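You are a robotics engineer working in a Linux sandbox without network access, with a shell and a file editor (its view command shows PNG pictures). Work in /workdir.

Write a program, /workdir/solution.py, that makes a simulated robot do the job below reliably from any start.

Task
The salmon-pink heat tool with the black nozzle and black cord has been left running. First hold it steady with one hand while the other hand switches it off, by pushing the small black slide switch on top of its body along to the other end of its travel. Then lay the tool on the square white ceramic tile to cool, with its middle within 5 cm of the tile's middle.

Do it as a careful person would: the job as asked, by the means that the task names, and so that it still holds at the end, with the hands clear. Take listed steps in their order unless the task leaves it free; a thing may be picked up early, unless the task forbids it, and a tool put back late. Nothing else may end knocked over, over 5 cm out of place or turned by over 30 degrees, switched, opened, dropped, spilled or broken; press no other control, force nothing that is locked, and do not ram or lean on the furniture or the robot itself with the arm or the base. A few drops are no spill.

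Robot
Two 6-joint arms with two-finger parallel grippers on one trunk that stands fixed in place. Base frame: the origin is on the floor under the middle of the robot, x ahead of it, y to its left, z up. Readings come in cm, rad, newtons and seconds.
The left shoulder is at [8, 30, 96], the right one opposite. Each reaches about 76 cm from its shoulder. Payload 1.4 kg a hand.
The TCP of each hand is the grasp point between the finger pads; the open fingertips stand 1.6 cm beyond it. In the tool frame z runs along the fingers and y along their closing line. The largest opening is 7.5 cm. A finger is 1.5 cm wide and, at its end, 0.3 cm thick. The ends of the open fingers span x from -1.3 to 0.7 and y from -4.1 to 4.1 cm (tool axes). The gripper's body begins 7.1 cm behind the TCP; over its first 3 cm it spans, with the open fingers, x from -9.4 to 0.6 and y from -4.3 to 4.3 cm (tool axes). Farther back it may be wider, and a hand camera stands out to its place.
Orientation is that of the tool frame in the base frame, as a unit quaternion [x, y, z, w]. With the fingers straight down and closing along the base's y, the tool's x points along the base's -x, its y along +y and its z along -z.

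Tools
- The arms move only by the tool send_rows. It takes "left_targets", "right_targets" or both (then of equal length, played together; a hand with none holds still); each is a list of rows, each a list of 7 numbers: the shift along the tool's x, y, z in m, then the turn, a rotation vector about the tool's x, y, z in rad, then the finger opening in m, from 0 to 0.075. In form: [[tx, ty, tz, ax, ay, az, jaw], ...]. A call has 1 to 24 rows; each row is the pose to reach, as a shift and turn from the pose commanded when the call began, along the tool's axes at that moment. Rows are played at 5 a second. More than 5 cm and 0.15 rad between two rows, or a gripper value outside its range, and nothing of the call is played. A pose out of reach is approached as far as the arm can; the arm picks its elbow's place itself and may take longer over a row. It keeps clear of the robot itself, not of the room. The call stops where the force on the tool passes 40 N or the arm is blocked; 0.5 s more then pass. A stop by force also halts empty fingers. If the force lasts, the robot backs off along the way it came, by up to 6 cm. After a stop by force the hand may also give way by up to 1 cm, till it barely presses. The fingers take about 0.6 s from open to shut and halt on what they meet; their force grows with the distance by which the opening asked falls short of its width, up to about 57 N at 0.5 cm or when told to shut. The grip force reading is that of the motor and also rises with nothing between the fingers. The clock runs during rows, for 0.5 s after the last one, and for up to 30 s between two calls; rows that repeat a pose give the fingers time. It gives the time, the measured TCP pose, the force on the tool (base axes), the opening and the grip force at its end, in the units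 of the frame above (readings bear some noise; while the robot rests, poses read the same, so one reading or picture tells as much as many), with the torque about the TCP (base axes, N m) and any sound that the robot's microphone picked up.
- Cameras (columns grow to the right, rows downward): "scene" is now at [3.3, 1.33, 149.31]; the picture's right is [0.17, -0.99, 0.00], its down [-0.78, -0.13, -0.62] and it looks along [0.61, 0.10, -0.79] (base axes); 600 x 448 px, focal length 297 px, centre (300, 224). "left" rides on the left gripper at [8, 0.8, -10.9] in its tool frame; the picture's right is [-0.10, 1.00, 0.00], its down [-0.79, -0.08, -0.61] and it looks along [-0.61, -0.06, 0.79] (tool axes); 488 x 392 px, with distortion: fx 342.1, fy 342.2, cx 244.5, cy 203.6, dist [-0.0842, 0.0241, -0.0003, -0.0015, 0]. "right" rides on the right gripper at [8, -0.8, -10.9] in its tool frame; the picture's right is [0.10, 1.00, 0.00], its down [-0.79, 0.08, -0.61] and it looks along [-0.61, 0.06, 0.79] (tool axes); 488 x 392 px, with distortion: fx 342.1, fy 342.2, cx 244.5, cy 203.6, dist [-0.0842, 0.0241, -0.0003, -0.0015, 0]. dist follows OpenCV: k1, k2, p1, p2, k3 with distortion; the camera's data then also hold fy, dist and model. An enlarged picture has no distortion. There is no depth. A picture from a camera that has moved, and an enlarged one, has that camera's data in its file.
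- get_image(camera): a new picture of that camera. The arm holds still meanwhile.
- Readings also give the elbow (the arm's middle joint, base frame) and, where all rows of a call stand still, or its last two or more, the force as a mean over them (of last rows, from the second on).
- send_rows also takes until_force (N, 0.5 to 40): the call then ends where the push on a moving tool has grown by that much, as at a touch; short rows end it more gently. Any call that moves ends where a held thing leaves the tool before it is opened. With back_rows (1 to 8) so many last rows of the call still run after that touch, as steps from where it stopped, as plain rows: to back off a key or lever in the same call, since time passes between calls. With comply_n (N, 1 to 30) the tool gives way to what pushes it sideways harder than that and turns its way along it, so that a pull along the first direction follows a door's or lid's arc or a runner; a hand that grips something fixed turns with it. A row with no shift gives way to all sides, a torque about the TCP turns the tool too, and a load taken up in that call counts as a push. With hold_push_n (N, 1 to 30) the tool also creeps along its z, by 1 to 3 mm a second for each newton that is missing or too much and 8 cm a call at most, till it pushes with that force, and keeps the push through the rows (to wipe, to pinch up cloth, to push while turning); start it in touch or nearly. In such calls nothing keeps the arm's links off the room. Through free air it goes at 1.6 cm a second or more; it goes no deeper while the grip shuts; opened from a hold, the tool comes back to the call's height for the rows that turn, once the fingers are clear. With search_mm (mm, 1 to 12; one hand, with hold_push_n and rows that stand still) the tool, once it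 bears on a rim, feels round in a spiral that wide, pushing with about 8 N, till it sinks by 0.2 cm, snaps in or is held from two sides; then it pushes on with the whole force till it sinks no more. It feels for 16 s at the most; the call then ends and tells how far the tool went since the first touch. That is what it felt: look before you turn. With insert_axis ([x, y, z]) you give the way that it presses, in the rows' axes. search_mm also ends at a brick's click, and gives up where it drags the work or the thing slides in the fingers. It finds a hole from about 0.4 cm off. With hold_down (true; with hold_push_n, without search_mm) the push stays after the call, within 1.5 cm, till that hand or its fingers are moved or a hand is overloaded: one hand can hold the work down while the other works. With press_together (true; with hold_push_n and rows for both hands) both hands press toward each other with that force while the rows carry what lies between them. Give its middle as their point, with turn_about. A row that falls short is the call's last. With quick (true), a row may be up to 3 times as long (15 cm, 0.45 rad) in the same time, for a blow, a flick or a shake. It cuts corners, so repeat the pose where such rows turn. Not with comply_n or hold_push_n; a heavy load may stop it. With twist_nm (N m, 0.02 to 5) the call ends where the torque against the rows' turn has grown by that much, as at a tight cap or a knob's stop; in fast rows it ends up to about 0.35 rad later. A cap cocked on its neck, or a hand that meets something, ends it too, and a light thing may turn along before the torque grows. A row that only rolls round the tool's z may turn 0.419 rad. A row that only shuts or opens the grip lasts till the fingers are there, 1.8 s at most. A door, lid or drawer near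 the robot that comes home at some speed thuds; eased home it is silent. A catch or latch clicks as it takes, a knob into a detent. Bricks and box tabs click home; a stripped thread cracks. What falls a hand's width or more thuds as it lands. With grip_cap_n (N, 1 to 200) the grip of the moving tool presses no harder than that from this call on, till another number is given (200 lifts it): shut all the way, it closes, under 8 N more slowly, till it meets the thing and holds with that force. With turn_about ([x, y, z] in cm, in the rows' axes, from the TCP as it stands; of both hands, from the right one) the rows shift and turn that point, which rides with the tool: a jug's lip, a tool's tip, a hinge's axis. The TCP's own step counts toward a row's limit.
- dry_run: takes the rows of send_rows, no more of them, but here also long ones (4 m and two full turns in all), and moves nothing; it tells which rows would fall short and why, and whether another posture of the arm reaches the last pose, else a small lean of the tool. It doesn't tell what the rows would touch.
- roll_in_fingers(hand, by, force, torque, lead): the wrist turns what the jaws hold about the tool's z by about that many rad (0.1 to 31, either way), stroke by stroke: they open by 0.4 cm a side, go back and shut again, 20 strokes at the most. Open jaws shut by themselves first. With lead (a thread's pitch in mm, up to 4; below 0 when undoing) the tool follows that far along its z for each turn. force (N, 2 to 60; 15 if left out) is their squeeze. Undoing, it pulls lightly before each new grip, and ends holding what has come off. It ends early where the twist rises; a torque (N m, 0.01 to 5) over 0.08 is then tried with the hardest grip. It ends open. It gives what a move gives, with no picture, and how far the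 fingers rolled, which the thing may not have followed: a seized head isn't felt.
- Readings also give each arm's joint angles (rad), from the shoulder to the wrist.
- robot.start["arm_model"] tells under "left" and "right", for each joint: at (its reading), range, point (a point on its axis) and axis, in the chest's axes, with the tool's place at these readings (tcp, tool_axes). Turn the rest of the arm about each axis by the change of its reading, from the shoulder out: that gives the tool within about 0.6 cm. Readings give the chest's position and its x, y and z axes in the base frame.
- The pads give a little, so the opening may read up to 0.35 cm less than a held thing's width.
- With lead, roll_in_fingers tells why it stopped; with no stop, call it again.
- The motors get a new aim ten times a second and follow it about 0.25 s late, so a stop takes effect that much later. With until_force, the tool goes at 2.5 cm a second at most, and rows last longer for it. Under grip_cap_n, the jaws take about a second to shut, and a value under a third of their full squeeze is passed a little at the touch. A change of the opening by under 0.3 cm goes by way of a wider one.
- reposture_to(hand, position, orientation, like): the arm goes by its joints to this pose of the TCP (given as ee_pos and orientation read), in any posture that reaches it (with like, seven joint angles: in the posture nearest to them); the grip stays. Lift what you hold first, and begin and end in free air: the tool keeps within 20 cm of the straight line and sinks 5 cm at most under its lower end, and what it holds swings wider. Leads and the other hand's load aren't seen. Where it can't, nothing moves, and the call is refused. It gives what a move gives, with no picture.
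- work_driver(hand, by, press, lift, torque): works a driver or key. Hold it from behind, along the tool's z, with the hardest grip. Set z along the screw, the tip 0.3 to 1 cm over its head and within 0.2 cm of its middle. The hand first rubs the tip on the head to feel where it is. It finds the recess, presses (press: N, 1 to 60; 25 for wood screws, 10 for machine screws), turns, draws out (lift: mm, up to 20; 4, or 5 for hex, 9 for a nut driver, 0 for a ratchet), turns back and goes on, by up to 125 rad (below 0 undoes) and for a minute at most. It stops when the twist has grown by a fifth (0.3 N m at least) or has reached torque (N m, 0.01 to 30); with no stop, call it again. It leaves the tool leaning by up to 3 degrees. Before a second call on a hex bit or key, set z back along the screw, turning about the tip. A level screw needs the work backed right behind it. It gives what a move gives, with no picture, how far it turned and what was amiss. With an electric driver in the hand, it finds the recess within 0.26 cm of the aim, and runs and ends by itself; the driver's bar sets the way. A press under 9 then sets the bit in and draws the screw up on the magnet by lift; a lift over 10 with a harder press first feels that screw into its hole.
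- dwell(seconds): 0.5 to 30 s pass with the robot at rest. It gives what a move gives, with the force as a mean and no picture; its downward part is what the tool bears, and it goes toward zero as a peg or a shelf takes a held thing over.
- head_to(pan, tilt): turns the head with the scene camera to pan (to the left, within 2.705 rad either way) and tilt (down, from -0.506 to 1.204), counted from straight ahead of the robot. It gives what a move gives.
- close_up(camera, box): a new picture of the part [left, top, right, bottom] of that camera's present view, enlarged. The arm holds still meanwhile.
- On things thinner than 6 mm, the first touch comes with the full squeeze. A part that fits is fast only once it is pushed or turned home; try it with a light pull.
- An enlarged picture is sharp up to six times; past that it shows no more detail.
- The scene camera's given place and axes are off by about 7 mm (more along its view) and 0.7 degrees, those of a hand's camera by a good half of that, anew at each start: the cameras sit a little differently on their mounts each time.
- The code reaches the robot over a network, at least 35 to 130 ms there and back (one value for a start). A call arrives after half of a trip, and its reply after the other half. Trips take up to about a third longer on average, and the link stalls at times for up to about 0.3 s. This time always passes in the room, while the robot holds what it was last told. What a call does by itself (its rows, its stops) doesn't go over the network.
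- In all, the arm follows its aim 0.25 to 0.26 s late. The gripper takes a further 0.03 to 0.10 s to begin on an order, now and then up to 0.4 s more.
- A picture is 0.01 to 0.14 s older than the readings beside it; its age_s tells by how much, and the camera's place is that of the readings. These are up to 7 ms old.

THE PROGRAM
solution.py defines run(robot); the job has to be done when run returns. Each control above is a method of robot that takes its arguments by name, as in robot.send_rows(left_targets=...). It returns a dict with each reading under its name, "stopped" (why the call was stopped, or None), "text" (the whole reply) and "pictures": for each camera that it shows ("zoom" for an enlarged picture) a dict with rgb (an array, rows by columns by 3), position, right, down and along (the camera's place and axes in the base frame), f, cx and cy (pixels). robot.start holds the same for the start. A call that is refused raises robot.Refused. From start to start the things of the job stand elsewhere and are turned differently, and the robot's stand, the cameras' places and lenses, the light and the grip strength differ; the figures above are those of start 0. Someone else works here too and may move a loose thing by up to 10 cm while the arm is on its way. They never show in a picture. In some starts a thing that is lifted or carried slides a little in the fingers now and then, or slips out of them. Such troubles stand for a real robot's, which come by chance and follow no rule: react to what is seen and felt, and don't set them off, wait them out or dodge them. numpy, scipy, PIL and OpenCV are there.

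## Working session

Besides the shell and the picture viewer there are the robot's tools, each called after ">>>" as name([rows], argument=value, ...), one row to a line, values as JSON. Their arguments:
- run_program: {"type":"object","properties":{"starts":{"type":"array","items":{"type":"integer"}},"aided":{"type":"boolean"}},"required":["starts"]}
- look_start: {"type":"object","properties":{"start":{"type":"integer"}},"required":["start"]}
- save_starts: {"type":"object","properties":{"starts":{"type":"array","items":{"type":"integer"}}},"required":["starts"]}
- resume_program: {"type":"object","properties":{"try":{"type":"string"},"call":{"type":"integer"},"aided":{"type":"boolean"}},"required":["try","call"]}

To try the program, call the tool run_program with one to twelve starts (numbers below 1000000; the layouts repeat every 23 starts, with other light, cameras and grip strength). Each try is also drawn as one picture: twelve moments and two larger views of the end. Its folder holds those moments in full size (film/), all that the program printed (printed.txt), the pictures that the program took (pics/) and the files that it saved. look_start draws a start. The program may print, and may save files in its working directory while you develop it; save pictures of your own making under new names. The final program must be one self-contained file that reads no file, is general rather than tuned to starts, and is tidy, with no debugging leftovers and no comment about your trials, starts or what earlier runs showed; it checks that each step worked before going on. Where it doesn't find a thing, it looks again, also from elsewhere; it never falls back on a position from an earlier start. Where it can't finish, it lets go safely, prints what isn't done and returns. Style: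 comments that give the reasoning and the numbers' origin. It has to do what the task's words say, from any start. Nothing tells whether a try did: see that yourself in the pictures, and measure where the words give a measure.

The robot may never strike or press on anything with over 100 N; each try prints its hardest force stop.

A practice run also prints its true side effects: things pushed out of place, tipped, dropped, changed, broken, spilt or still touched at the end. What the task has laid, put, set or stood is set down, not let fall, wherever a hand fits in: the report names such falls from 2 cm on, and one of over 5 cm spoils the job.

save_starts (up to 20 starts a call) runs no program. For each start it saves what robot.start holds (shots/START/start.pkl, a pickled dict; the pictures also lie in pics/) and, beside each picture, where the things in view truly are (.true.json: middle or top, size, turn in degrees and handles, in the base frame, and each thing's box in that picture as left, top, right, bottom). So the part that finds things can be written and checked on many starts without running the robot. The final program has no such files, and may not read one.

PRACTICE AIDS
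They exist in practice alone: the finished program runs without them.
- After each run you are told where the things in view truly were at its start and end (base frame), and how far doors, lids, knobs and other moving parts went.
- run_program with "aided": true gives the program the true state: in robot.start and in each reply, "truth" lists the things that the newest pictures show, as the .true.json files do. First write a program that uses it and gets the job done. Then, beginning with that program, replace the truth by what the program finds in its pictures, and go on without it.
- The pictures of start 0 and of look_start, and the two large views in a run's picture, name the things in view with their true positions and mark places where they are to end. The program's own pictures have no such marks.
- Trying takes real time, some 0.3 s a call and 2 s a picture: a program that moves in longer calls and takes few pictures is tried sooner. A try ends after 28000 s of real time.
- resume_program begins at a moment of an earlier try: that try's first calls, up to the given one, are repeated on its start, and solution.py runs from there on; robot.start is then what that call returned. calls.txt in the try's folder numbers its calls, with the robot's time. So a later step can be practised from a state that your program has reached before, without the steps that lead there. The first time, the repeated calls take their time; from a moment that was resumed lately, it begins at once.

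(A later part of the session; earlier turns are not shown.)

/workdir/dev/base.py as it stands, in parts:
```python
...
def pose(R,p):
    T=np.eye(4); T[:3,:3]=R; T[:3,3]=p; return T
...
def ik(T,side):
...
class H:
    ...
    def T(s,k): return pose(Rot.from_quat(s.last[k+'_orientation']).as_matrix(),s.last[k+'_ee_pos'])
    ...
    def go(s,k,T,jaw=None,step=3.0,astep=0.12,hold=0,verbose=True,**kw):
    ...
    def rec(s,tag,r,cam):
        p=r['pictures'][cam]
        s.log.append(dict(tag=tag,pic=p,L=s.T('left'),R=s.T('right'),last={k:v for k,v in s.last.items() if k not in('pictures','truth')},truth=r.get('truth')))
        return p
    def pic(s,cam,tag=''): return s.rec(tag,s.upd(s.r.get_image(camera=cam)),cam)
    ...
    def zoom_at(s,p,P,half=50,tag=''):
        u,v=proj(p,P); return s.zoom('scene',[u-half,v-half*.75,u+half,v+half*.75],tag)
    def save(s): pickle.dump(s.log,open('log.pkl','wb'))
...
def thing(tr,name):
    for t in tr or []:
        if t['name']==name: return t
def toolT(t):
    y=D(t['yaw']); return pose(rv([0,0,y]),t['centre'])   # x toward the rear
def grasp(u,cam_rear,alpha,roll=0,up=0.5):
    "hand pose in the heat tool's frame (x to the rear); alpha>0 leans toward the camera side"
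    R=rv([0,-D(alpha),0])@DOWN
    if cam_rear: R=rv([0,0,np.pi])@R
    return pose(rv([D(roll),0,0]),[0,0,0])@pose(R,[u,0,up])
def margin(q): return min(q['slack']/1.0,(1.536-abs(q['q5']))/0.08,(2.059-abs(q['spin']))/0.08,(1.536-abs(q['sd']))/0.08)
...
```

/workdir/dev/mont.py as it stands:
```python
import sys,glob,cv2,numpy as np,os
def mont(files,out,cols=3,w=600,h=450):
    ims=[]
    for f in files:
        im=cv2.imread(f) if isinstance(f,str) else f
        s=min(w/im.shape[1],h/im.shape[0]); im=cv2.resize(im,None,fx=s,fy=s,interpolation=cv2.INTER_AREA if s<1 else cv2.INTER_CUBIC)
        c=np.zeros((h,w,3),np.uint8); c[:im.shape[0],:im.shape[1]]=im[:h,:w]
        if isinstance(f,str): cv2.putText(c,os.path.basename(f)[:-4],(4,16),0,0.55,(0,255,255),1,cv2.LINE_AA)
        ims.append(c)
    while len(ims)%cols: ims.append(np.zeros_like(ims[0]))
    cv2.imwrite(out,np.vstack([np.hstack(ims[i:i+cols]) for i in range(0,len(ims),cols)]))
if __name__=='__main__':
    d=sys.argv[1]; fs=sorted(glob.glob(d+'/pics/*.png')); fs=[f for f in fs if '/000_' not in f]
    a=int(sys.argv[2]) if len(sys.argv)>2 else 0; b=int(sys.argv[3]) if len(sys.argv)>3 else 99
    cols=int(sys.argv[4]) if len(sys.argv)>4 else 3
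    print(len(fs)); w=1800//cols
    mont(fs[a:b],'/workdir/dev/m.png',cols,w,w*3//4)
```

```bash
cd /workdir; d=$(ls -d runs/* | tail -1); cut -c1-260 $d/printed.txt
```

```text
3.8 left tgt [54.73 17.76 90.7 ] err [-0.29  0.42 -0.52] rot [0.6 0.8 0.6] F [11.1, 0.8, 0.7] w 7.49 0.0 q [0.094, 1.068, 0.0, 0.565, 1.539, 0.881, -1.593] []
5.0 left tgt [54.73 17.76 83.7 ] err [-0.16  0.47  0.33] rot [0.5 0.1 0.5] F [-11.1, -0.5, 0.2] w 7.49 0.1 q [0.094, 1.031, 0.0, 0.878, 1.25, 0.881, -1.597] []
6.9 left tgt [54.73 17.76 78.7 ] err [0.32 0.26 0.61] rot [ 0.4 -0.7  0.3] F [-1.7, 1.3, 1.5] w 7.49 0.1 q [0.098, 1.091, 0.0, 0.955, 1.1, 0.881, -1.597] []
7.7 left tgt [54.41 17.49 78.09] err [-0.    0.26  0.16] rot [ 0.5 -0.2  0. ] F [1.1, 0.3, 0.9] w 7.49 0.0 q [0.103, 1.086, 0.0, 1.007, 1.061, 0.881, -1.595] []
9.3 left tgt [54.41 17.49 78.09] err [0.07 0.26 0.21] rot [ 0.3 -0.4  0.1] F [-1.2, 0.6, 0.1] w 4.8 58.7 q [0.103, 1.087, 0.0, 1.004, 1.061, 0.88, -1.595] []
    closed ([53.7, 11.7, 78.4], 85.0, 0, [76.0, 80.8]) ([53.8, 12.6, 81.2], 0.9)
11.1 left tgt [54.73 17.76 82.2 ] err [-0.8   0.24 -1.95] rot [0.9 2.4 0.1] F [1.5, -0.6, -5.1] w 4.8 58.2 q [0.101, 1.093, 0.0, 0.913, 1.196, 0.885, -1.597] []
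    lifted ([53.1, 11.9, 80.2], 85.0, 3, [77.6, 82.7]) ([53.4, 12.7, 82.9], 0.9)
12.9 left tgt [46.  14.  82.2] err [-0.51  0.6  -1.31] rot [ 1.4  1.5 -0.5] F [8.4, 0.4, -4.0] w 4.8 58.8 q [0.209, 0.66, 0.0, 1.688, 0.66, 0.909, -1.314] []
    carried ([45.4, 8.5, 81.0], 91.0, 2, [78.4, 83.6]) ([45.5, 9.4, 83.8], 0.9)
14.7 left tgt [46.  14.  80.2] err [-0.2   0.54 -0.28] rot [1.5 0.5 0.1] F [0.3, -0.1, -0.6] w 4.8 58.5 q [0.211, 0.674, 0.0, 1.709, 0.6, 0.915, -1.302] []
    down 1.5 ([45.8, 8.4, 80.1], 92.0, 1, [77.6, 82.6]) ([45.8, 9.3, 82.9], 0.9)
15.8 left tgt [46.  14.  79.2] err [-0.26  0.54 -0.14] rot [1.4 0.5 0.1] F [0.5, 1.0, -0.6] w 4.8 58.5 q [0.211, 0.689, 0.0, 1.721, 0.572, 0.915, -1.302] []
    down 0.5 ([45.8, 8.4, 79.3], 92.0, 1, [76.8, 81.8]) ([45.8, 9.3, 82.1], 0.9)
16.6 left tgt [46.  14.  78.7] err [-0.14  0.5  -0.2 ] rot [ 1.4  0.4 -0.1] F [0.6, 0.4, -0.5] w 4.8 58.8 q [0.211, 0.703, 0.0, 1.723, 0.557, 0.915, -1.302] []
    down 0 ([45.9, 8.4, 78.7], 92.0, 1, [76.2, 81.3]) ([45.9, 9.3, 81.5], 0.9)
17.6 left tgt [46.  14.  78.2] err [-0.12  0.52 -0.05] rot [1.3 0.2 0.1] F [-2.1, 0.6, 1.8] w 4.8 58.4 q [0.211, 0.71, 0.0, 1.73, 0.538, 0.913, -1.3] []
    down -0.5 ([45.9, 8.4, 78.4], 92.0, 0, [75.9, 80.9]) ([45.9, 9.2, 81.2], 0.9)
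18.6 left tgt [46.  14.  77.7] err [0.02 0.34 0.38] rot [ 1.  -0.2 -0. ] F [-0.2, 0.9, 2.7] w 4.8 58.9 q [0.211, 0.714, 0.0, 1.73, 0.525, 0.909, -1.3] []
    down -1 ([46.0, 8.2, 78.4], 92.0, 0, [76.0, 80.8]) ([46.0, 9.1, 81.2], 0.9)
20.4 right tgt [ 40. -20.  92.] err [ 0.1  -0.13 -0.2 ] rot [-0.1  0.5 -0.6] F [6.8, 0.5, 1.0] w 0.0 45.6 q [0.278, 0.195, 0.0, 1.855, 0.75, 1.548, -0.058] []
22.8 right tgt [45.53  4.15 87.51] err [-0.03 -0.38  0.27] rot [-0.4 -0.1 -0.3] F [-0.6, -0.8, 0.9] w 0.0 45.5 q [0.518, 0.707, 0.0, 1.449, 0.419, 1.082, 0.536] []
    r8 ([46.1, 8.2, 78.4], 92.0, 0, [76.0, 80.8]) ([46.0, 9.1, 81.2], 0.9)
24.5 right tgt [45.49  5.35 84.01] err [ 0.25 -0.    0.87] rot [ 0.5 -0.5  0.1] F [1.9, -1.6, 1.9] w 0.0 45.6 q [0.541, 0.782, 0.0, 1.452, 0.314, 1.084, 0.557] []
    r4.5 ([46.1, 8.2, 78.4], 92.0, 0, [76.0, 80.8]) ([46.0, 9.1, 81.2], 0.9)
26.1 right tgt [45.48  5.65 83.01] err [0.17 0.01 0.9 ] rot [ 0.5 -0.5  0.1] F [-0.7, -1.0, 2.4] w 0.0 45.4 q [0.548, 0.803, 0.0, 1.459, 0.284, 1.086, 0.562] []
27.1 right tgt [45.48  5.65 82.51] err [0.21 0.05 0.88] rot [ 0.5 -0.5  0.1] F [-0.3, 0.0, 2.3] w 0.0 44.5 q [0.548, 0.813, 0.0, 1.461, 0.272, 1.086, 0.562] []
28.0 right tgt [45.48  5.65 82.01] err [0.22 0.04 0.78] rot [ 0.5 -0.5  0.1] F [-0.1, -0.7, 2.0] w 0.0 45.3 q [0.548, 0.826, 0.0, 1.464, 0.258, 1.086, 0.564] []
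28.9 right tgt [45.48  5.65 81.51] err [0.23 0.07 1.11] rot [ 0.5 -0.5  0.1] F [0.2, -0.5, 2.9] w 0.0 45.7 q [0.548, 0.829, 0.0, 1.464, 0.251, 1.086, 0.564] []
29.8 right tgt [45.48  5.65 81.01] err [0.29 0.14 1.58] rot [ 0.7 -0.7  0.2] F [-0.1, -1.2, 3.7] w 0.0 45.3 q [0.546, 0.831, 0.0, 1.466, 0.244, 1.082, 0.564] []
    touch ([46.1, 8.2, 78.4], 92.0, 0, [76.0, 80.8]) ([46.0, 9.1, 81.2], 0.9)
31.4 right tgt [45.45  6.65 81.31] err [ 0.44 -0.56  1.33] rot [ 0.8 -0.3 -0.4] F [-5.1, -5.3, 3.7] w 0.0 45.7 q [0.552, 0.838, 0.0, 1.452, 0.25, 1.089, 0.579] []
  L [46.04, 14.35, 78.08] [-0.5, 0.9, 3.2]
    {'name': 'heat tool switch', 'centre': [46.0, 9.1, 81.2], 'handles': [[46.0, 9.1, 81.3]], 'moves': 'slides', 'axis': [0.04, -1.0, 0.0], 'now': 0.9, 'shut_open': [0.0, 0.9]}
32.7 right tgt [45.42  7.45 81.31] err [ 0.63 -0.73  1.42] rot [ 0.6 -0.7 -0.7] F [-5.3, -6.9, 2.5] w 0.0 45.6 q [0.562, 0.846, 0.0, 1.429, 0.253, 1.103, 0.59] []
  L [46.07, 14.41, 78.06] [-0.9, 2.2, 3.3]
    {'name': 'heat tool switch', 'centre': [46.1, 9.2, 81.2], 'handles': [[46.1, 9.2, 81.3]], 'moves': 'slides', 'axis': [0.04, -1.0, 0.0], 'now': 0.9, 'shut_open': [0.0, 0.9]}
33.8 right tgt [45.4   7.95 81.31] err [ 0.74 -0.57  1.47] rot [ 0.7 -0.9 -0.6] F [-4.5, -5.7, 3.9] w 0.0 44.9 q [0.572, 0.86, 0.0, 1.405, 0.257, 1.11, 0.599] []
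  L [46.08, 14.46, 78.06] [-0.7, 1.3, 3.4]
    {'name': 'heat tool switch', 'centre': [46.1, 9.3, 81.2], 'handles': [[46.1, 9.3, 81.3]], 'moves': 'slides', 'axis': [0.04, -1.0, 0.0], 'now': 0.9, 'shut_open': [0.0, 0.9]}
34.9 right tgt [45.38  8.45 81.31] err [ 0.79 -0.76  1.47] rot [ 0.5 -0.7 -0.9] F [-1.8, -5.1, 3.8] w 0.0 45.1 q [0.579, 0.867, 0.0, 1.389, 0.267, 1.114, 0.607] []
  L [46.08, 14.46, 78.06] [0.4, 0.8, 3.4]
    {'name': 'heat tool switch', 'centre': [46.1, 9.4, 81.2], 'handles': [[46.1, 9.4, 81.3]], 'moves': 'slides', 'axis': [0.04, -1.0, 0.0], 'now': 0.81, 'shut_open': [0.0, 0.9]}
36.0 right tgt [45.37  8.95 81.31] err [ 0.89 -0.98  1.47] rot [ 0.3 -0.8 -1. ] F [-5.6, -6.7, 3.9] w 0.0 45.3 q [0.585, 0.874, 0.0, 1.374, 0.272, 1.122, 0.613] []
  L [46.12, 14.49, 78.07] [-0.8, 1.1, 2.8]
    {'name': 'heat tool switch', 'centre': [46.1, 9.7, 81.2], 'handles': [[46.1, 9.7, 81.3]], 'moves': 'slides', 'axis': [0.04, -1.0, 0.0], 'now': 0.55, 'shut_open': [0.0, 0.9]}
37.1 right tgt [45.35  9.45 81.31] err [ 0.9  -0.84  1.47] rot [ 0.3 -1.  -1. ] F [-5.1, -6.6, 3.7] w 0.0 45.2 q [0.595, 0.885, 0.0, 1.356, 0.274, 1.129, 0.621] ['heard: click']
  L [46.14, 14.54, 78.07] [-1.3, 2.1, 3.4]
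    {'name': 'heat tool switch', 'centre': [46.1, 10.3, 81.2], 'handles': [[46.1, 10.3, 81.3]], 'moves': 'slides', 'axis': [0.04, -1.0, 0.0], 'now': -0.0, 'shut_open': [0.0, 0.9]}
38.9 right tgt [45.49  5.35 84.01] err [ 0.06  0.11 -0.74] rot [-0.5  0.3 -0.4] F [4.6, 2.5, -1.2] w 0.0 45.0 q [0.548, 0.813, 0.0, 1.456, 0.297, 1.098, 0.569] []
    after ([46.2, 8.4, 78.4], 92.0, 0, [76.0, 80.8]) ([46.1, 10.2, 81.2], 0.0)
```

```bash
cd /workdir; python3 - <<'E'
import sys; sys.path.insert(0,'dev')
from mont import mont
import pickle,cv2
log=pickle.load(open('runs/005_start17/log.pkl','rb'))
print([(i,e['tag']) for i,e in enumerate(log)])
ims=[]
for i in (2,4,5,7,16,17,18,19,20,21,22,26,31,34,35,36):
    if i<len(log):
        im=log[i]['pic']['rgb'][:,:,::-1].copy(); cv2.putText(im,f"{i} {log[i]['tag']}",(4,20),0,0.7,(0,255,255),2); ims.append(im)
mont(ims,'dev/m.png',4,450,340)
E
```

```text
[(0, 'open'), (1, 'open'), (2, 'l5'), (3, 'l0'), (4, 'closed'), (5, 'closed'), (6, 'lifted'), (7, 'lifted'), (8, 'carried'), (9, 'carried'), (10, 'down 1.5'), (11, 'down 0.5'), (12, 'down 0'), (13, 'down -0.5'), (14, 'down -1'), (15, 'down'), (16, 'r8'), (17, 'r8'), (18, ''), (19, 'r4.5'), (20, 'r4.5z'), (21, 'r4.5'), (22, 'r4.5'), (23, 'r3.5'), (24, 'r3'), (25, 'r2.5'), (26, 'r2'), (27, 'r1.5'), (28, 'touch'), (29, 'u-0.5'), (30, 'u0.3'), (31, 'u0.8'), (32, 'u1.3'), (33, 'u1.8'), (34, 'u2.3'), (35, 'after'), (36, 'after')]
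```

View /workdir/dev/m.png

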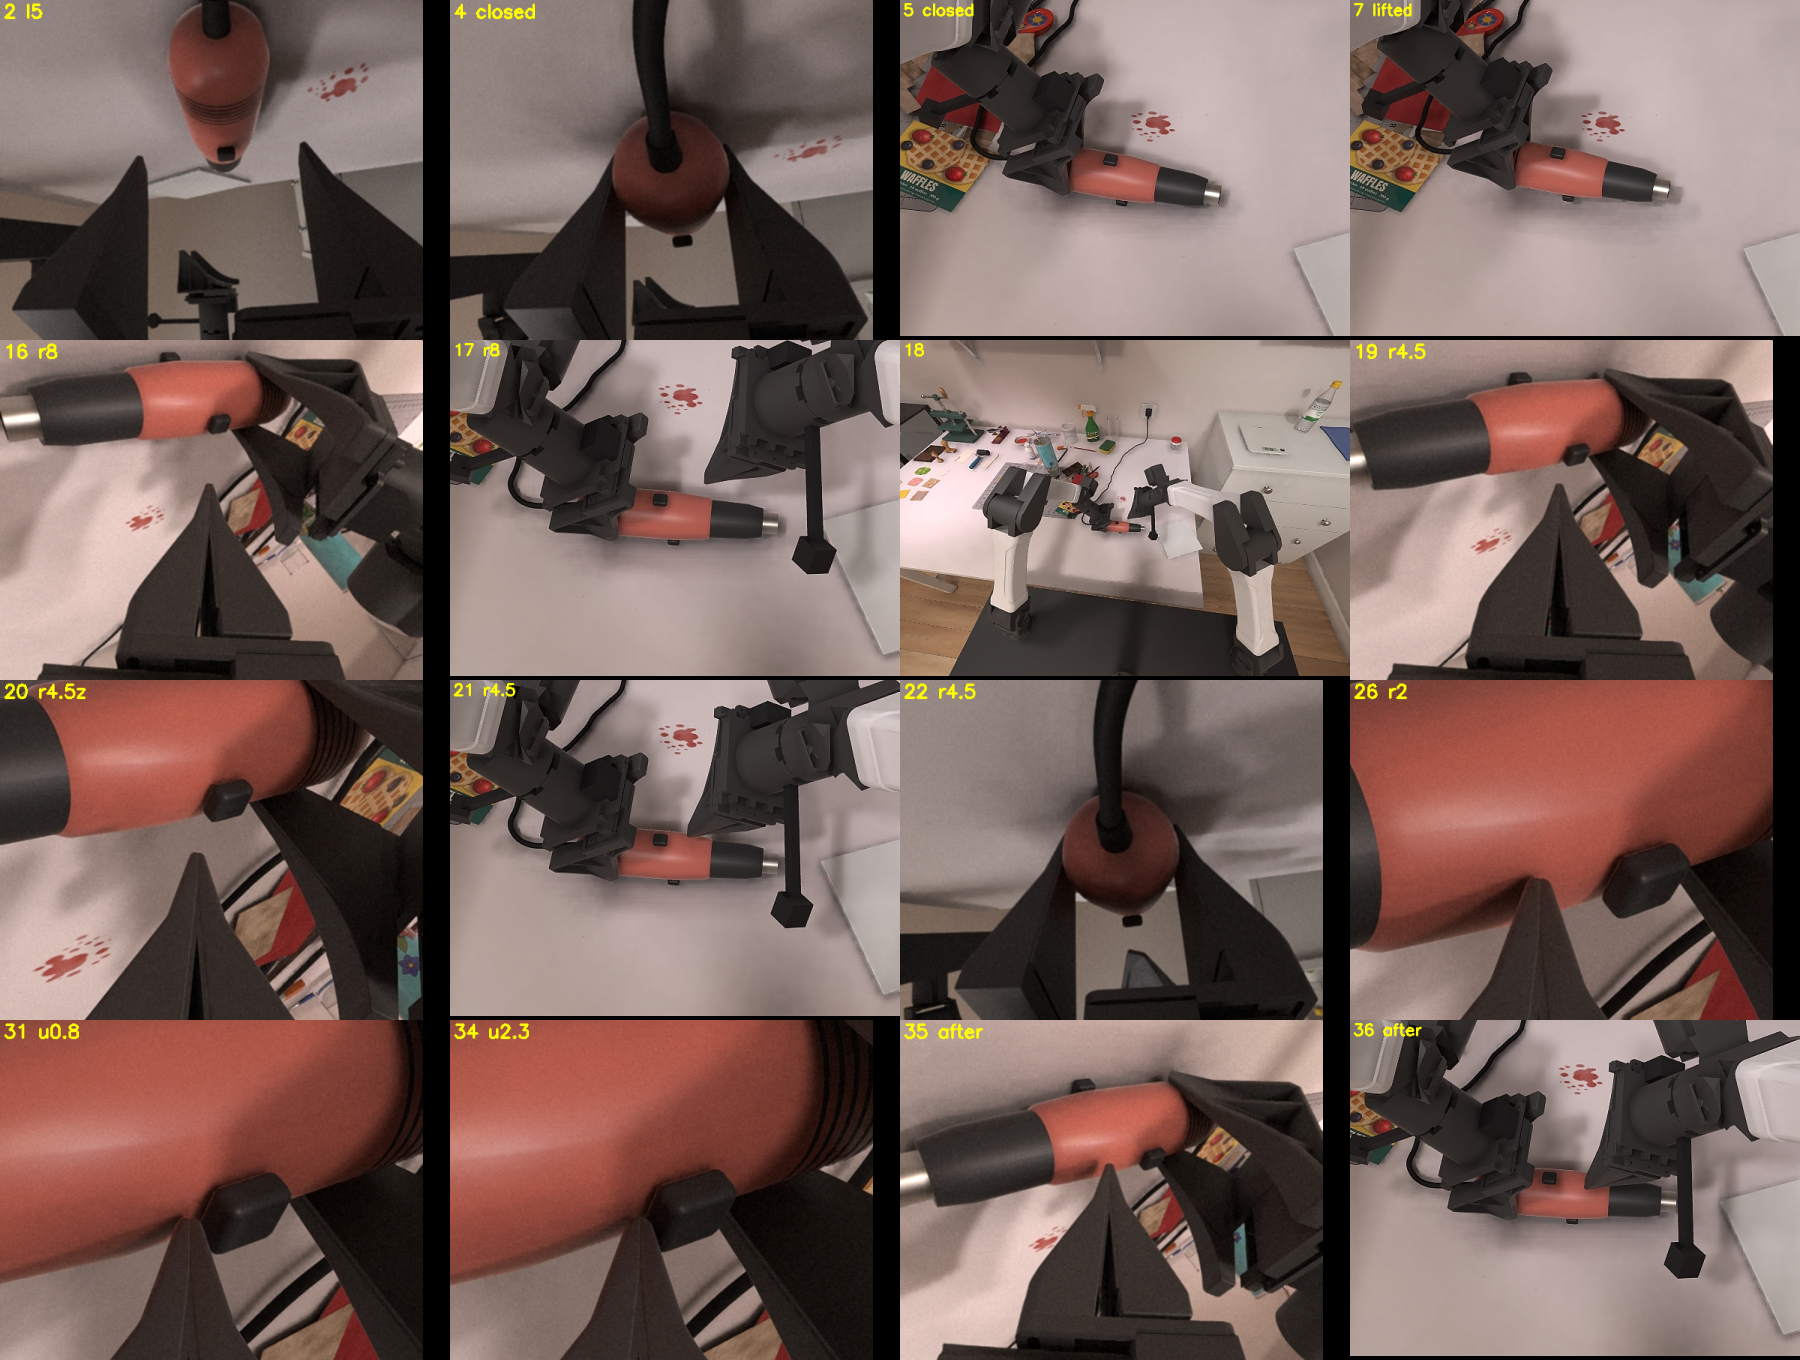

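```bash
cd /workdir; python3 - <<'E'
import json,pickle,numpy as np,cv2
for i in range(23):
    th=json.load(open(f'shots/{i}/pics/000_scene.true.json'))['things']+json.load(open(f'shots/{i}/pics/000_left.true.json'))['things']
    d={t['name']:t for t in th}
    s=pickle.load(open(f'shots/{i}/start.pkl','rb')); p=s['pictures']['scene']
    print(i,[ (n[:11],d[n]['centre'],d[n].get('yaw')) for n in ('printed box card','red painted card') if n in d],p['rgb'].shape,p['f'],p['position'],'dist' in p, s['pictures']['left']['rgb'].shape,s['pictures']['left']['f'])
E
cat > dev/e3.py <<'E'
def up(z): return pose(np.eye(3),[0,0,z])
def run(robot):
    h=H(robot); sp=robot.start['pictures']['scene']
    t=thing(robot.start['truth'],'craft heat tool'); T=toolT(t); tile=thing(robot.start['truth'],'drying tile')
    for c in ('left','right','scene'): h.rec('start'+c,robot.start,c)
    h.zoom_at(sp,t['centre'],60,'tool')
    h.zoom_at(sp,[57,-8,76],110,'tile')
    c=[(abs(al-15)+2*abs(r),cr,al,r,u) for cr in (True,False) for al in range(-10,26,5) for r in range(-30,31,5) for u in (2,) if min(margin(ik(up(z)@T@grasp(u,cr,al,r),'left')) for z in (0,6))>0.7]
    if c:
        _,cr,al,r,u=min(c); print(cr,al,r,u)
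        G=T@grasp(u,cr,al,r)
        h.go('left',up(8)@G@up(-3)); h.pic('left','hover')
        h.go('left',G@up(-5)); h.pic('left','near')
    h.save()
E
cat dev/base.py dev/e3.py > solution.py
```

```text
0 [('printed box', [64.3, 38.0, 76.2], -108.0), ('red painted', [77.7, 36.7, 77.0], -4.0)] (448, 600, 3) 296.6 [  3.3    1.33 149.31] False (392, 488, 3) 342.1
1 [('printed box', [59.3, 38.0, 76.2], -108.0), ('red painted', [72.7, 36.7, 77.0], -4.0)] (448, 600, 3) 225.9 [  3.63   3.17 150.51] False (392, 488, 3) 342.1
2 [('printed box', [64.3, 38.0, 76.2], -108.0), ('red painted', [77.7, 36.7, 77.0], -4.0)] (448, 600, 3) 252.2 [  2.71   2.16 148.82] False (392, 488, 3) 342.1
3 [('printed box', [59.3, 38.0, 76.2], -108.0), ('red painted', [72.7, 36.7, 77.0], -4.0)] (448, 600, 3) 306.8 [  3.96  -1.24 150.22] False (392, 488, 3) 342.1
4 [('printed box', [54.3, 33.0, 76.2], -108.0), ('red painted', [67.7, 31.7, 77.0], -4.0)] (448, 600, 3) 243.6 [  3.17   2.36 149.45] False (392, 488, 3) 342.1
5 [('printed box', [59.3, 43.0, 76.2], -108.0), ('red painted', [72.7, 41.7, 77.0], -4.0)] (448, 600, 3) 248.4 [  3.03  -1.5  149.01] False (392, 488, 3) 342.1
6 [('printed box', [59.3, 38.0, 76.2], -108.0), ('red painted', [72.7, 36.7, 77.0], -4.0)] (448, 600, 3) 229.0 [  4.64   1.33 151.56] False (392, 488, 3) 342.1
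7 [('printed box', [64.3, 38.0, 76.2], -108.0), ('red painted', [77.7, 36.7, 77.0], -4.0)] (448, 600, 3) 289.7 [  4.05   2.26 150.73] False (392, 488, 3) 342.1
8 [('printed box', [59.3, 33.0, 76.2], -108.0), ('red painted', [72.7, 31.7, 77.0], -4.0)] (448, 600, 3) 277.7 [  3.46   0.17 149.37] False (392, 488, 3) 342.1
9 [('printed box', [59.3, 38.0, 76.2], -108.0), ('red painted', [72.7, 36.7, 77.0], -4.0)] (448, 600, 3) 253.3 [  2.22  -0.2  148.01] False (392, 488, 3) 342.1
10 [('printed box', [54.3, 33.0, 76.2], -108.0), ('red painted', [67.7, 31.7, 77.0], -4.0)] (448, 600, 3) 268.8 [  2.56  -1.67 148.53] False (392, 488, 3) 342.1
11 [('printed box', [59.3, 33.0, 76.2], -108.0), ('red painted', [72.7, 31.7, 77.0], -4.0)] (448, 600, 3) 289.2 [  3.18   1.88 149.29] False (392, 488, 3) 342.1
12 [('printed box', [59.3, 43.0, 76.2], -108.0), ('red painted', [72.7, 41.7, 77.0], -4.0)] (448, 600, 3) 255.9 [  3.34   2.4  149.69] False (392, 488, 3) 342.1
13 [('printed box', [54.3, 33.0, 76.2], -108.0), ('red painted', [67.7, 31.7, 77.0], -4.0)] (448, 600, 3) 262.3 [  2.47   1.51 148.41] False (392, 488, 3) 342.1
14 [('printed box', [54.3, 33.0, 76.2], -108.0), ('red painted', [67.7, 31.7, 77.0], -4.0)] (448, 600, 3) 299.0 [  3.06   0.44 148.88] False (392, 488, 3) 342.1
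15 [('printed box', [59.3, 33.0, 76.2], -108.0), ('red painted', [72.7, 31.7, 77.0], -4.0)] (448, 600, 3) 269.6 [  2.23  -1.72 148.22] False (392, 488, 3) 342.1
16 [('printed box', [59.3, 43.0, 76.2], -108.0), ('red painted', [72.7, 41.7, 77.0], -4.0)] (448, 600, 3) 263.7 [  2.71   2.2  148.84] False (392, 488, 3) 342.1
17 [('printed box', [54.3, 33.0, 76.2], -108.0), ('red painted', [67.7, 31.7, 77.0], -4.0)] (448, 600, 3) 259.0 [  3.2    1.   149.11] False (392, 488, 3) 342.1
18 [('printed box', [59.3, 38.0, 76.2], -108.0), ('red painted', [72.7, 36.7, 77.0], -4.0)] (448, 600, 3) 275.1 [  1.88   1.39 147.84] False (392, 488, 3) 342.1
19 [('printed box', [59.3, 38.0, 76.2], -108.0), ('red painted', [72.7, 36.7, 77.0], -4.0)] (448, 600, 3) 232.8 [  2.95   1.1  148.84] False (392, 488, 3) 342.1
20 [('printed box', [59.3, 33.0, 76.2], -108.0), ('red painted', [72.7, 31.7, 77.0], -4.0)] (448, 600, 3) 299.9 [  2.4    1.53 148.34] False (392, 488, 3) 342.1
21 [('printed box', [59.3, 33.0, 76.2], -108.0), ('red painted', [72.7, 31.7, 77.0], -4.0)] (448, 600, 3) 258.0 [  1.94  -1.5  147.91] False (392, 488, 3) 342.1
22 [('printed box', [59.3, 38.0, 76.2], -108.0), ('red painted', [72.7, 36.7, 77.0], -4.0)] (448, 600, 3) 233.4 [  2.68   0.71 148.48] False (392, 488, 3) 342.1
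```

>>> run_program(starts=[0,1,6,9,10,12,14,15,16,19,22,27], aided=true)

```text
start 0: the program ran to its end; ended at 5 s after 6 calls; force stops 0; side effects: none; picture: runs/006_start0/film.png
truly, at the start (base frame, cm): craft heat tool middle [63.8, 14.6, 78.5], turned 82.0 degrees; drying tile top [62.1, -8.9, 76.7], turned 38.0 degrees; printed box card middle [64.3, 38.0, 76.2], turned -108.0 degrees; pale paper offcut middle [68.2, 33.8, 76.0], its own corners [[68.1, 35.6, 76.0], [67.3, 32.6, 76.0], [68.4, 32.1, 76.0], [68.9, 34.8, 76.0]], 100% lying open; kraft paper offcut middle [69.0, 34.0, 76.0], its own corners [[68.3, 35.8, 76.0], [67.9, 32.5, 76.0], [69.8, 32.1, 76.0], [70.1, 35.6, 76.0]], 100% lying open; ceramic drying tile middle [62.1, -8.9, 76.3], turned 38.0 degrees; red painted card middle [77.7, 36.7, 77.0], turned -4.0 degrees; dyed paper sheet middle [79.4, 32.3, 76.8], its own corners [[73.8, 33.5, 76.5], [75.5, 28.4, 76.0], [85.0, 31.2, 77.2], [83.1, 36.1, 77.5]], 100% lying open
truly, at the end (base frame, cm): craft heat tool middle [63.8, 14.6, 78.5], turned 82.0 degrees; heat tool switch middle [64.0, 15.5, 81.2], slid to 0.9 (shut 0.0, open 0.9); drying tile top [62.1, -8.9, 76.7], turned 38.0 degrees; pale paper offcut middle [68.2, 33.8, 76.0], its own corners [[68.1, 35.6, 76.0], [67.3, 32.6, 76.0], [68.4, 32.1, 76.0], [68.9, 34.8, 76.0]], 100% lying open; kraft paper offcut middle [69.0, 34.0, 76.0], its own corners [[68.3, 35.8, 76.0], [67.9, 32.5, 76.0], [69.8, 32.1, 76.0], [70.1, 35.6, 76.0]], 100% lying open; white paper sliver middle [69.4, 36.1, 76.2], its own corners [[68.7, 36.5, 76.2], [68.4, 36.2, 76.2], [70.2, 35.5, 76.2], [70.3, 36.0, 76.2]], 100% lying open; printed box card middle [64.3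, 38.0, 76.2], turned -108.0 degrees; kraft paper offcut middle [69.4, 37.5, 76.2], its own corners [[68.5, 38.3, 76.2], [68.7, 37.5, 76.2], [70.2, 36.1, 76.2], [70.2, 37.9, 76.2]], 100% lying open; dyed paper sheet middle [79.4, 32.3, 76.8], its own corners [[73.8, 33.5, 76.5], [75.5, 28.4, 76.0], [85.0, 31.2, 77.2], [83.1, 36.1, 77.5]], 100% lying open; ceramic drying tile middle [62.1, -8.9, 76.3], turned 38.0 degrees; red painted card middle [77.7, 36.7, 77.0], turned -4.0 degrees; red tape runner middle [86.9, 32.0, 76.6], turned -90.0 degrees; dyed paper strip middle [73.9, 44.6, 76.6], its own corners [[70.5, 42.8, 77.0], [71.4, 41.2, 77.3], [77.4, 46.5, 76.3], [77.4, 46.5, 76.3]], 100% lying open; black fineliner pen middle [90.1, 32.7, 76.6], turned -118.0 degrees; wide paper strip middle [76.8, 45.2, 76.2], its own corners [[68.6, 48.1, 76.2], [68.1, 45.0, 76.2], [85.3, 42.4, 76.2], [85.2, 45.4, 76.2]], 100% lying open; white paint marker middle [89.6, 36.4, 76.8], turned -92.0 degrees
truly, parts that move: heat tool switch slides from 0 (shut) to 9 (open) mm: 9 at the start, 9 to 9 on the way, 9 at the end
False 15 -20 2
3.5 left tgt [62.82 15.97 89.69] err [-0.06  0.07  0.55] rot [-0.5 -0.4 -0.1] F [-13.2, 3.8, -2.7] w 7.5 0.2 q [0.251, 1.086, 0.0, 0.524, 1.204, 1.861, 1.679] []
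4.8 left tgt [62.09 15.55 83.51] err [-0.06  0.14 -0.72] rot [-0.2  0.9 -0.2] F [2.2, -0.2, -0.3] w 7.5 0.1 q [0.26, 1.054, 0.0, 0.873, 0.911, 1.862, 1.688] []

start 1: the program ran to its end; ended at 4 s after 6 calls; force stops 0; side effects: none; picture: runs/006_start1/film.png
truly, at the start (base frame, cm): craft heat tool middle [54.2, 18.4, 78.4], turned 35.0 degrees; drying tile top [69.3, -4.4, 76.7], turned 93.0 degrees; printed box card middle [59.3, 38.0, 76.2], turned -108.0 degrees; pale paper offcut middle [63.2, 33.8, 76.0], its own corners [[63.2, 35.7, 76.0], [62.3, 32.6, 76.0], [63.3, 32.2, 76.0], [63.9, 34.8, 76.0]], 100% lying open; kraft paper offcut middle [64.0, 34.0, 76.0], its own corners [[63.4, 35.8, 76.0], [62.9, 32.5, 76.0], [64.8, 32.1, 76.0], [65.1, 35.6, 76.0]], 100% lying open; white paper sliver middle [64.4, 36.1, 76.2], its own corners [[63.7, 36.5, 76.3], [63.4, 36.2, 76.3], [65.2, 35.5, 76.2], [65.3, 36.0, 76.2]], 100% lying open; kraft paper offcut middle [64.4, 37.5, 76.2], its own corners [[63.5, 38.3, 76.2], [63.7, 37.5, 76.2], [65.2, 36.1, 76.2], [65.2, 37.9, 76.2]], 100% lying open; red painted card middle [72.7, 36.7, 77.0], turned -4.0 degrees; dyed paper sheet middle [74.4, 32.3, 77.0], its own corners [[68.9, 33.5, 76.5], [70.5, 28.4, 76.5], [80.0, 31.2, 77.6], [78.2, 36.1, 77.5]], 100% lying open; ceramic drying tile middle [69.3, -4.4, 76.3], turned 93.0 degrees; red tape runner middle [81.9, 32.0, 76.6], turned -90.0 degrees; grey craft mat middle [70.0, 60.0, 76.1], turned -90.0 degrees
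truly, at the end (base frame, cm): craft heat tool middle [54.2, 18.4, 78.4], turned 35.0 degrees; heat tool switch middle [54.9, 18.9, 81.2], slid to 0.9 (shut 0.0, open 0.9); drying tile top [69.3, -4.4, 76.7], turned 93.0 degrees; pale paper offcut middle [63.2, 33.8, 76.0], its own corners [[63.2, 35.7, 76.0], [62.3, 32.6, 76.0], [63.3, 32.2, 76.0], [63.9, 34.8, 76.0]], 100% lying open; kraft paper offcut middle [64.0, 34.0, 76.0], its own corners [[63.4, 35.8, 76.0], [62.9, 32.5, 76.0], [64.8, 32.1, 76.0], [65.1, 35.6, 76.0]], 100% lying open; printed box card middle [59.3, 38.0, 76.2], turned -108.0 degrees; dyed paper sheet middle [74.4, 32.3, 77.0], its own corners [[68.9, 33.5, 76.5], [70.5, 28.4, 76.5], [80.0, 31.2, 77.6], [78.2, 36.1, 77.5]], 100% lying open; red painted card middle [72.7, 36.7, 77.0], turned -4.0 degrees; ceramic drying tile middle [69.3, -4.4, 76.3], turned 93.0 degrees; red tape runner middle [81.9, 32.0, 76.6], turned -90.0 degrees; chipboard offcut middle [81.1, 35.8, 76.2], turned -3.0 degrees; wide paper strip middle [71.8, 45.2, 76.2], its own corners [[63.6, 48.1, 76.2], [63.1, 45.0, 76.2], [80.3, 42.4, 76.2], [80.2, 45.4, 76.2]], 100% lying open; black fineliner pen middle [85.1, 32.7, 76.6], turned -118.0 degrees; blue marker middle [82.2, 39.7, 76.8], turned -86.0 degrees; white paint marker middle [84.6, 36.4, 76.8], turned -92.0 degrees; narrow paper strip middle [88.0, 34.5, 76.0], its own corners [[87.7, 35.2, 76.0], [85.5, 33.1, 76.0], [91.2, 34.9, 76.0], [91.0, 35.6, 76.0]], 100% lying open
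truly, parts that move: heat tool switch slides from 0 (shut) to 9 (open) mm: 9 at the start, 9 to 9 on the way, 9 at the end
False 15 0 2
2.3 left tgt [55.2 19.1 89.8] err [ 0.33 -0.02  1.03] rot [-0.7 -1.3 -0.3] F [-3.1, 1.6, 1.0] w 7.5 0.1 q [0.215, 0.984, 0.0, 0.642, 1.312, 1.756, 0.805] []
3.6 left tgt [54.78 18.8  83.73] err [0.2  0.12 0.45] rot [-0.4 -0.4 -0.1] F [5.1, -0.7, 1.3] w 7.5 0.0 q [0.222, 0.955, 0.0, 0.958, 1.04, 1.758, 0.815] []

start 6: the program ran to its end; ended at 4 s after 6 calls; force stops 0; side effects: none; picture: runs/006_start6/film.png
truly, at the start (base frame, cm): craft heat tool middle [65.7, 14.0, 78.5], turned 122.0 degrees; drying tile top [67.6, -9.2, 76.7], turned -147.0 degrees; printed box card middle [59.3, 38.0, 76.2], turned -108.0 degrees; pale paper offcut middle [63.2, 33.8, 76.0], its own corners [[63.2, 35.7, 76.0], [62.3, 32.6, 76.0], [63.3, 32.2, 76.0], [63.9, 34.8, 76.0]], 100% lying open; kraft paper offcut middle [64.0, 34.0, 76.0], its own corners [[63.4, 35.8, 76.0], [62.9, 32.5, 76.0], [64.8, 32.1, 76.0], [65.1, 35.6, 76.0]], 100% lying open; white paper sliver middle [64.4, 36.1, 76.2], its own corners [[63.7, 36.5, 76.3], [63.4, 36.2, 76.3], [65.2, 35.5, 76.2], [65.3, 36.0, 76.2]], 100% lying open; kraft paper offcut middle [64.4, 37.5, 76.2], its own corners [[63.5, 38.3, 76.2], [63.7, 37.5, 76.2], [65.2, 36.1, 76.2], [65.2, 37.9, 76.2]], 100% lying open; dyed paper strip middle [68.9, 44.4, 76.5], its own corners [[65.6, 42.4, 76.7], [66.6, 40.9, 76.9], [72.3, 46.5, 76.2], [72.3, 46.5, 76.2]], 100% lying open; red painted card middle [72.7, 36.7, 77.0], turned -4.0 degrees; dyed paper sheet middle [74.4, 32.3, 77.0], its own corners [[68.9, 33.5, 76.5], [70.5, 28.4, 76.5], [80.0, 31.2, 77.6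], [78.2, 36.1, 77.5]], 100% lying open; ceramic drying tile middle [67.6, -9.2, 76.3], turned -147.0 degrees; dyed paper strip middle [74.6, 47.0, 76.2], its own corners [[76.7, 51.1, 76.2], [71.1, 43.9, 76.2], [72.6, 42.8, 76.2], [78.0, 50.2, 76.2]], 100% lying open; red tape runner middle [81.9, 32.0, 76.6], turned -90.0 degrees; grey craft mat middle [70.0, 60.0, 76.1], turned -90.0 degrees
truly, at the end (base frame, cm): craft heat tool middle [65.7, 14.0, 78.5], turned 122.0 degrees; heat tool switch middle [65.3, 14.9, 81.2], slid to 0.9 (shut 0.0, open 0.9); drying tile top [67.6, -9.2, 76.7], turned -147.0 degrees; dyed paper sheet middle [74.4, 32.3, 77.0], its own corners [[68.9, 33.5, 76.5], [70.5, 28.4, 76.5], [80.0, 31.2, 77.6], [78.2, 36.1, 77.5]], 100% lying open; printed box card middle [59.3, 38.0, 76.2], turned -108.0 degrees; red painted card middle [72.7, 36.7, 77.0], turned -4.0 degrees; red tape runner middle [81.9, 32.0, 76.6], turned -90.0 degrees; heat tool cord middle [88.5, 13.1, 77.7]; chipboard offcut middle [81.1, 35.8, 76.2], turned -3.0 degrees; ceramic drying tile middle [67.6, -9.2, 76.3], turned -147.0 degrees; black fineliner pen middle [85.1, 32.7, 76.6], turned -118.0 degrees; white paint marker middle [84.6, 36.4, 76.8], turned -92.0 degrees; blue marker middle [82.2, 39.7, 76.8], turned -86.0 degrees; narrow paper strip middle [88.0, 34.5, 76.0], its own corners [[87.7, 35.2, 76.0], [85.5, 33.1, 76.0], [91.2, 34.9, 76.0], [91.0, 35.6, 76.0]], 100% lying open; paper lettuce leaf middle [86.7, 38.4, 76.2], its own corners [[83.1, 38.9, 76.4], [82.6, 37.6, 76.5], [89.7, 37.6, 76.0], [89.4, 39.6, 76.0]], 100% lying open; grey chipboard middle [81.0, 44.7, 76.2], turned -22.0 degrees
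truly, parts that move: heat tool switch slides from 0 (shut) to 9 (open) mm: 9 at the start, 9 to 9 on the way, 9 at the end
True 25 -20 2
3.0 left tgt [63.03 16.19 89.52] err [-0.18  0.55  0.42] rot [ 0.2 -0.1  0.5] F [-14.6, 3.8, -1.5] w 7.51 0.0 q [0.269, 0.925, 0.0, 0.876, 0.791, 1.52, -0.801] []
4.2 left tgt [62.06 16.58 83.23] err [0.22 0.22 0.72] rot [ 0.2 -0.5  0.3] F [-3.2, 0.4, 1.5] w 7.51 0.0 q [0.271, 0.923, 0.0, 1.122, 0.541, 1.522, -0.801] []

start 9: the program ran to its end; ended at 4 s after 6 calls; force stops 0; side effects: none; picture: runs/006_start9/film.png
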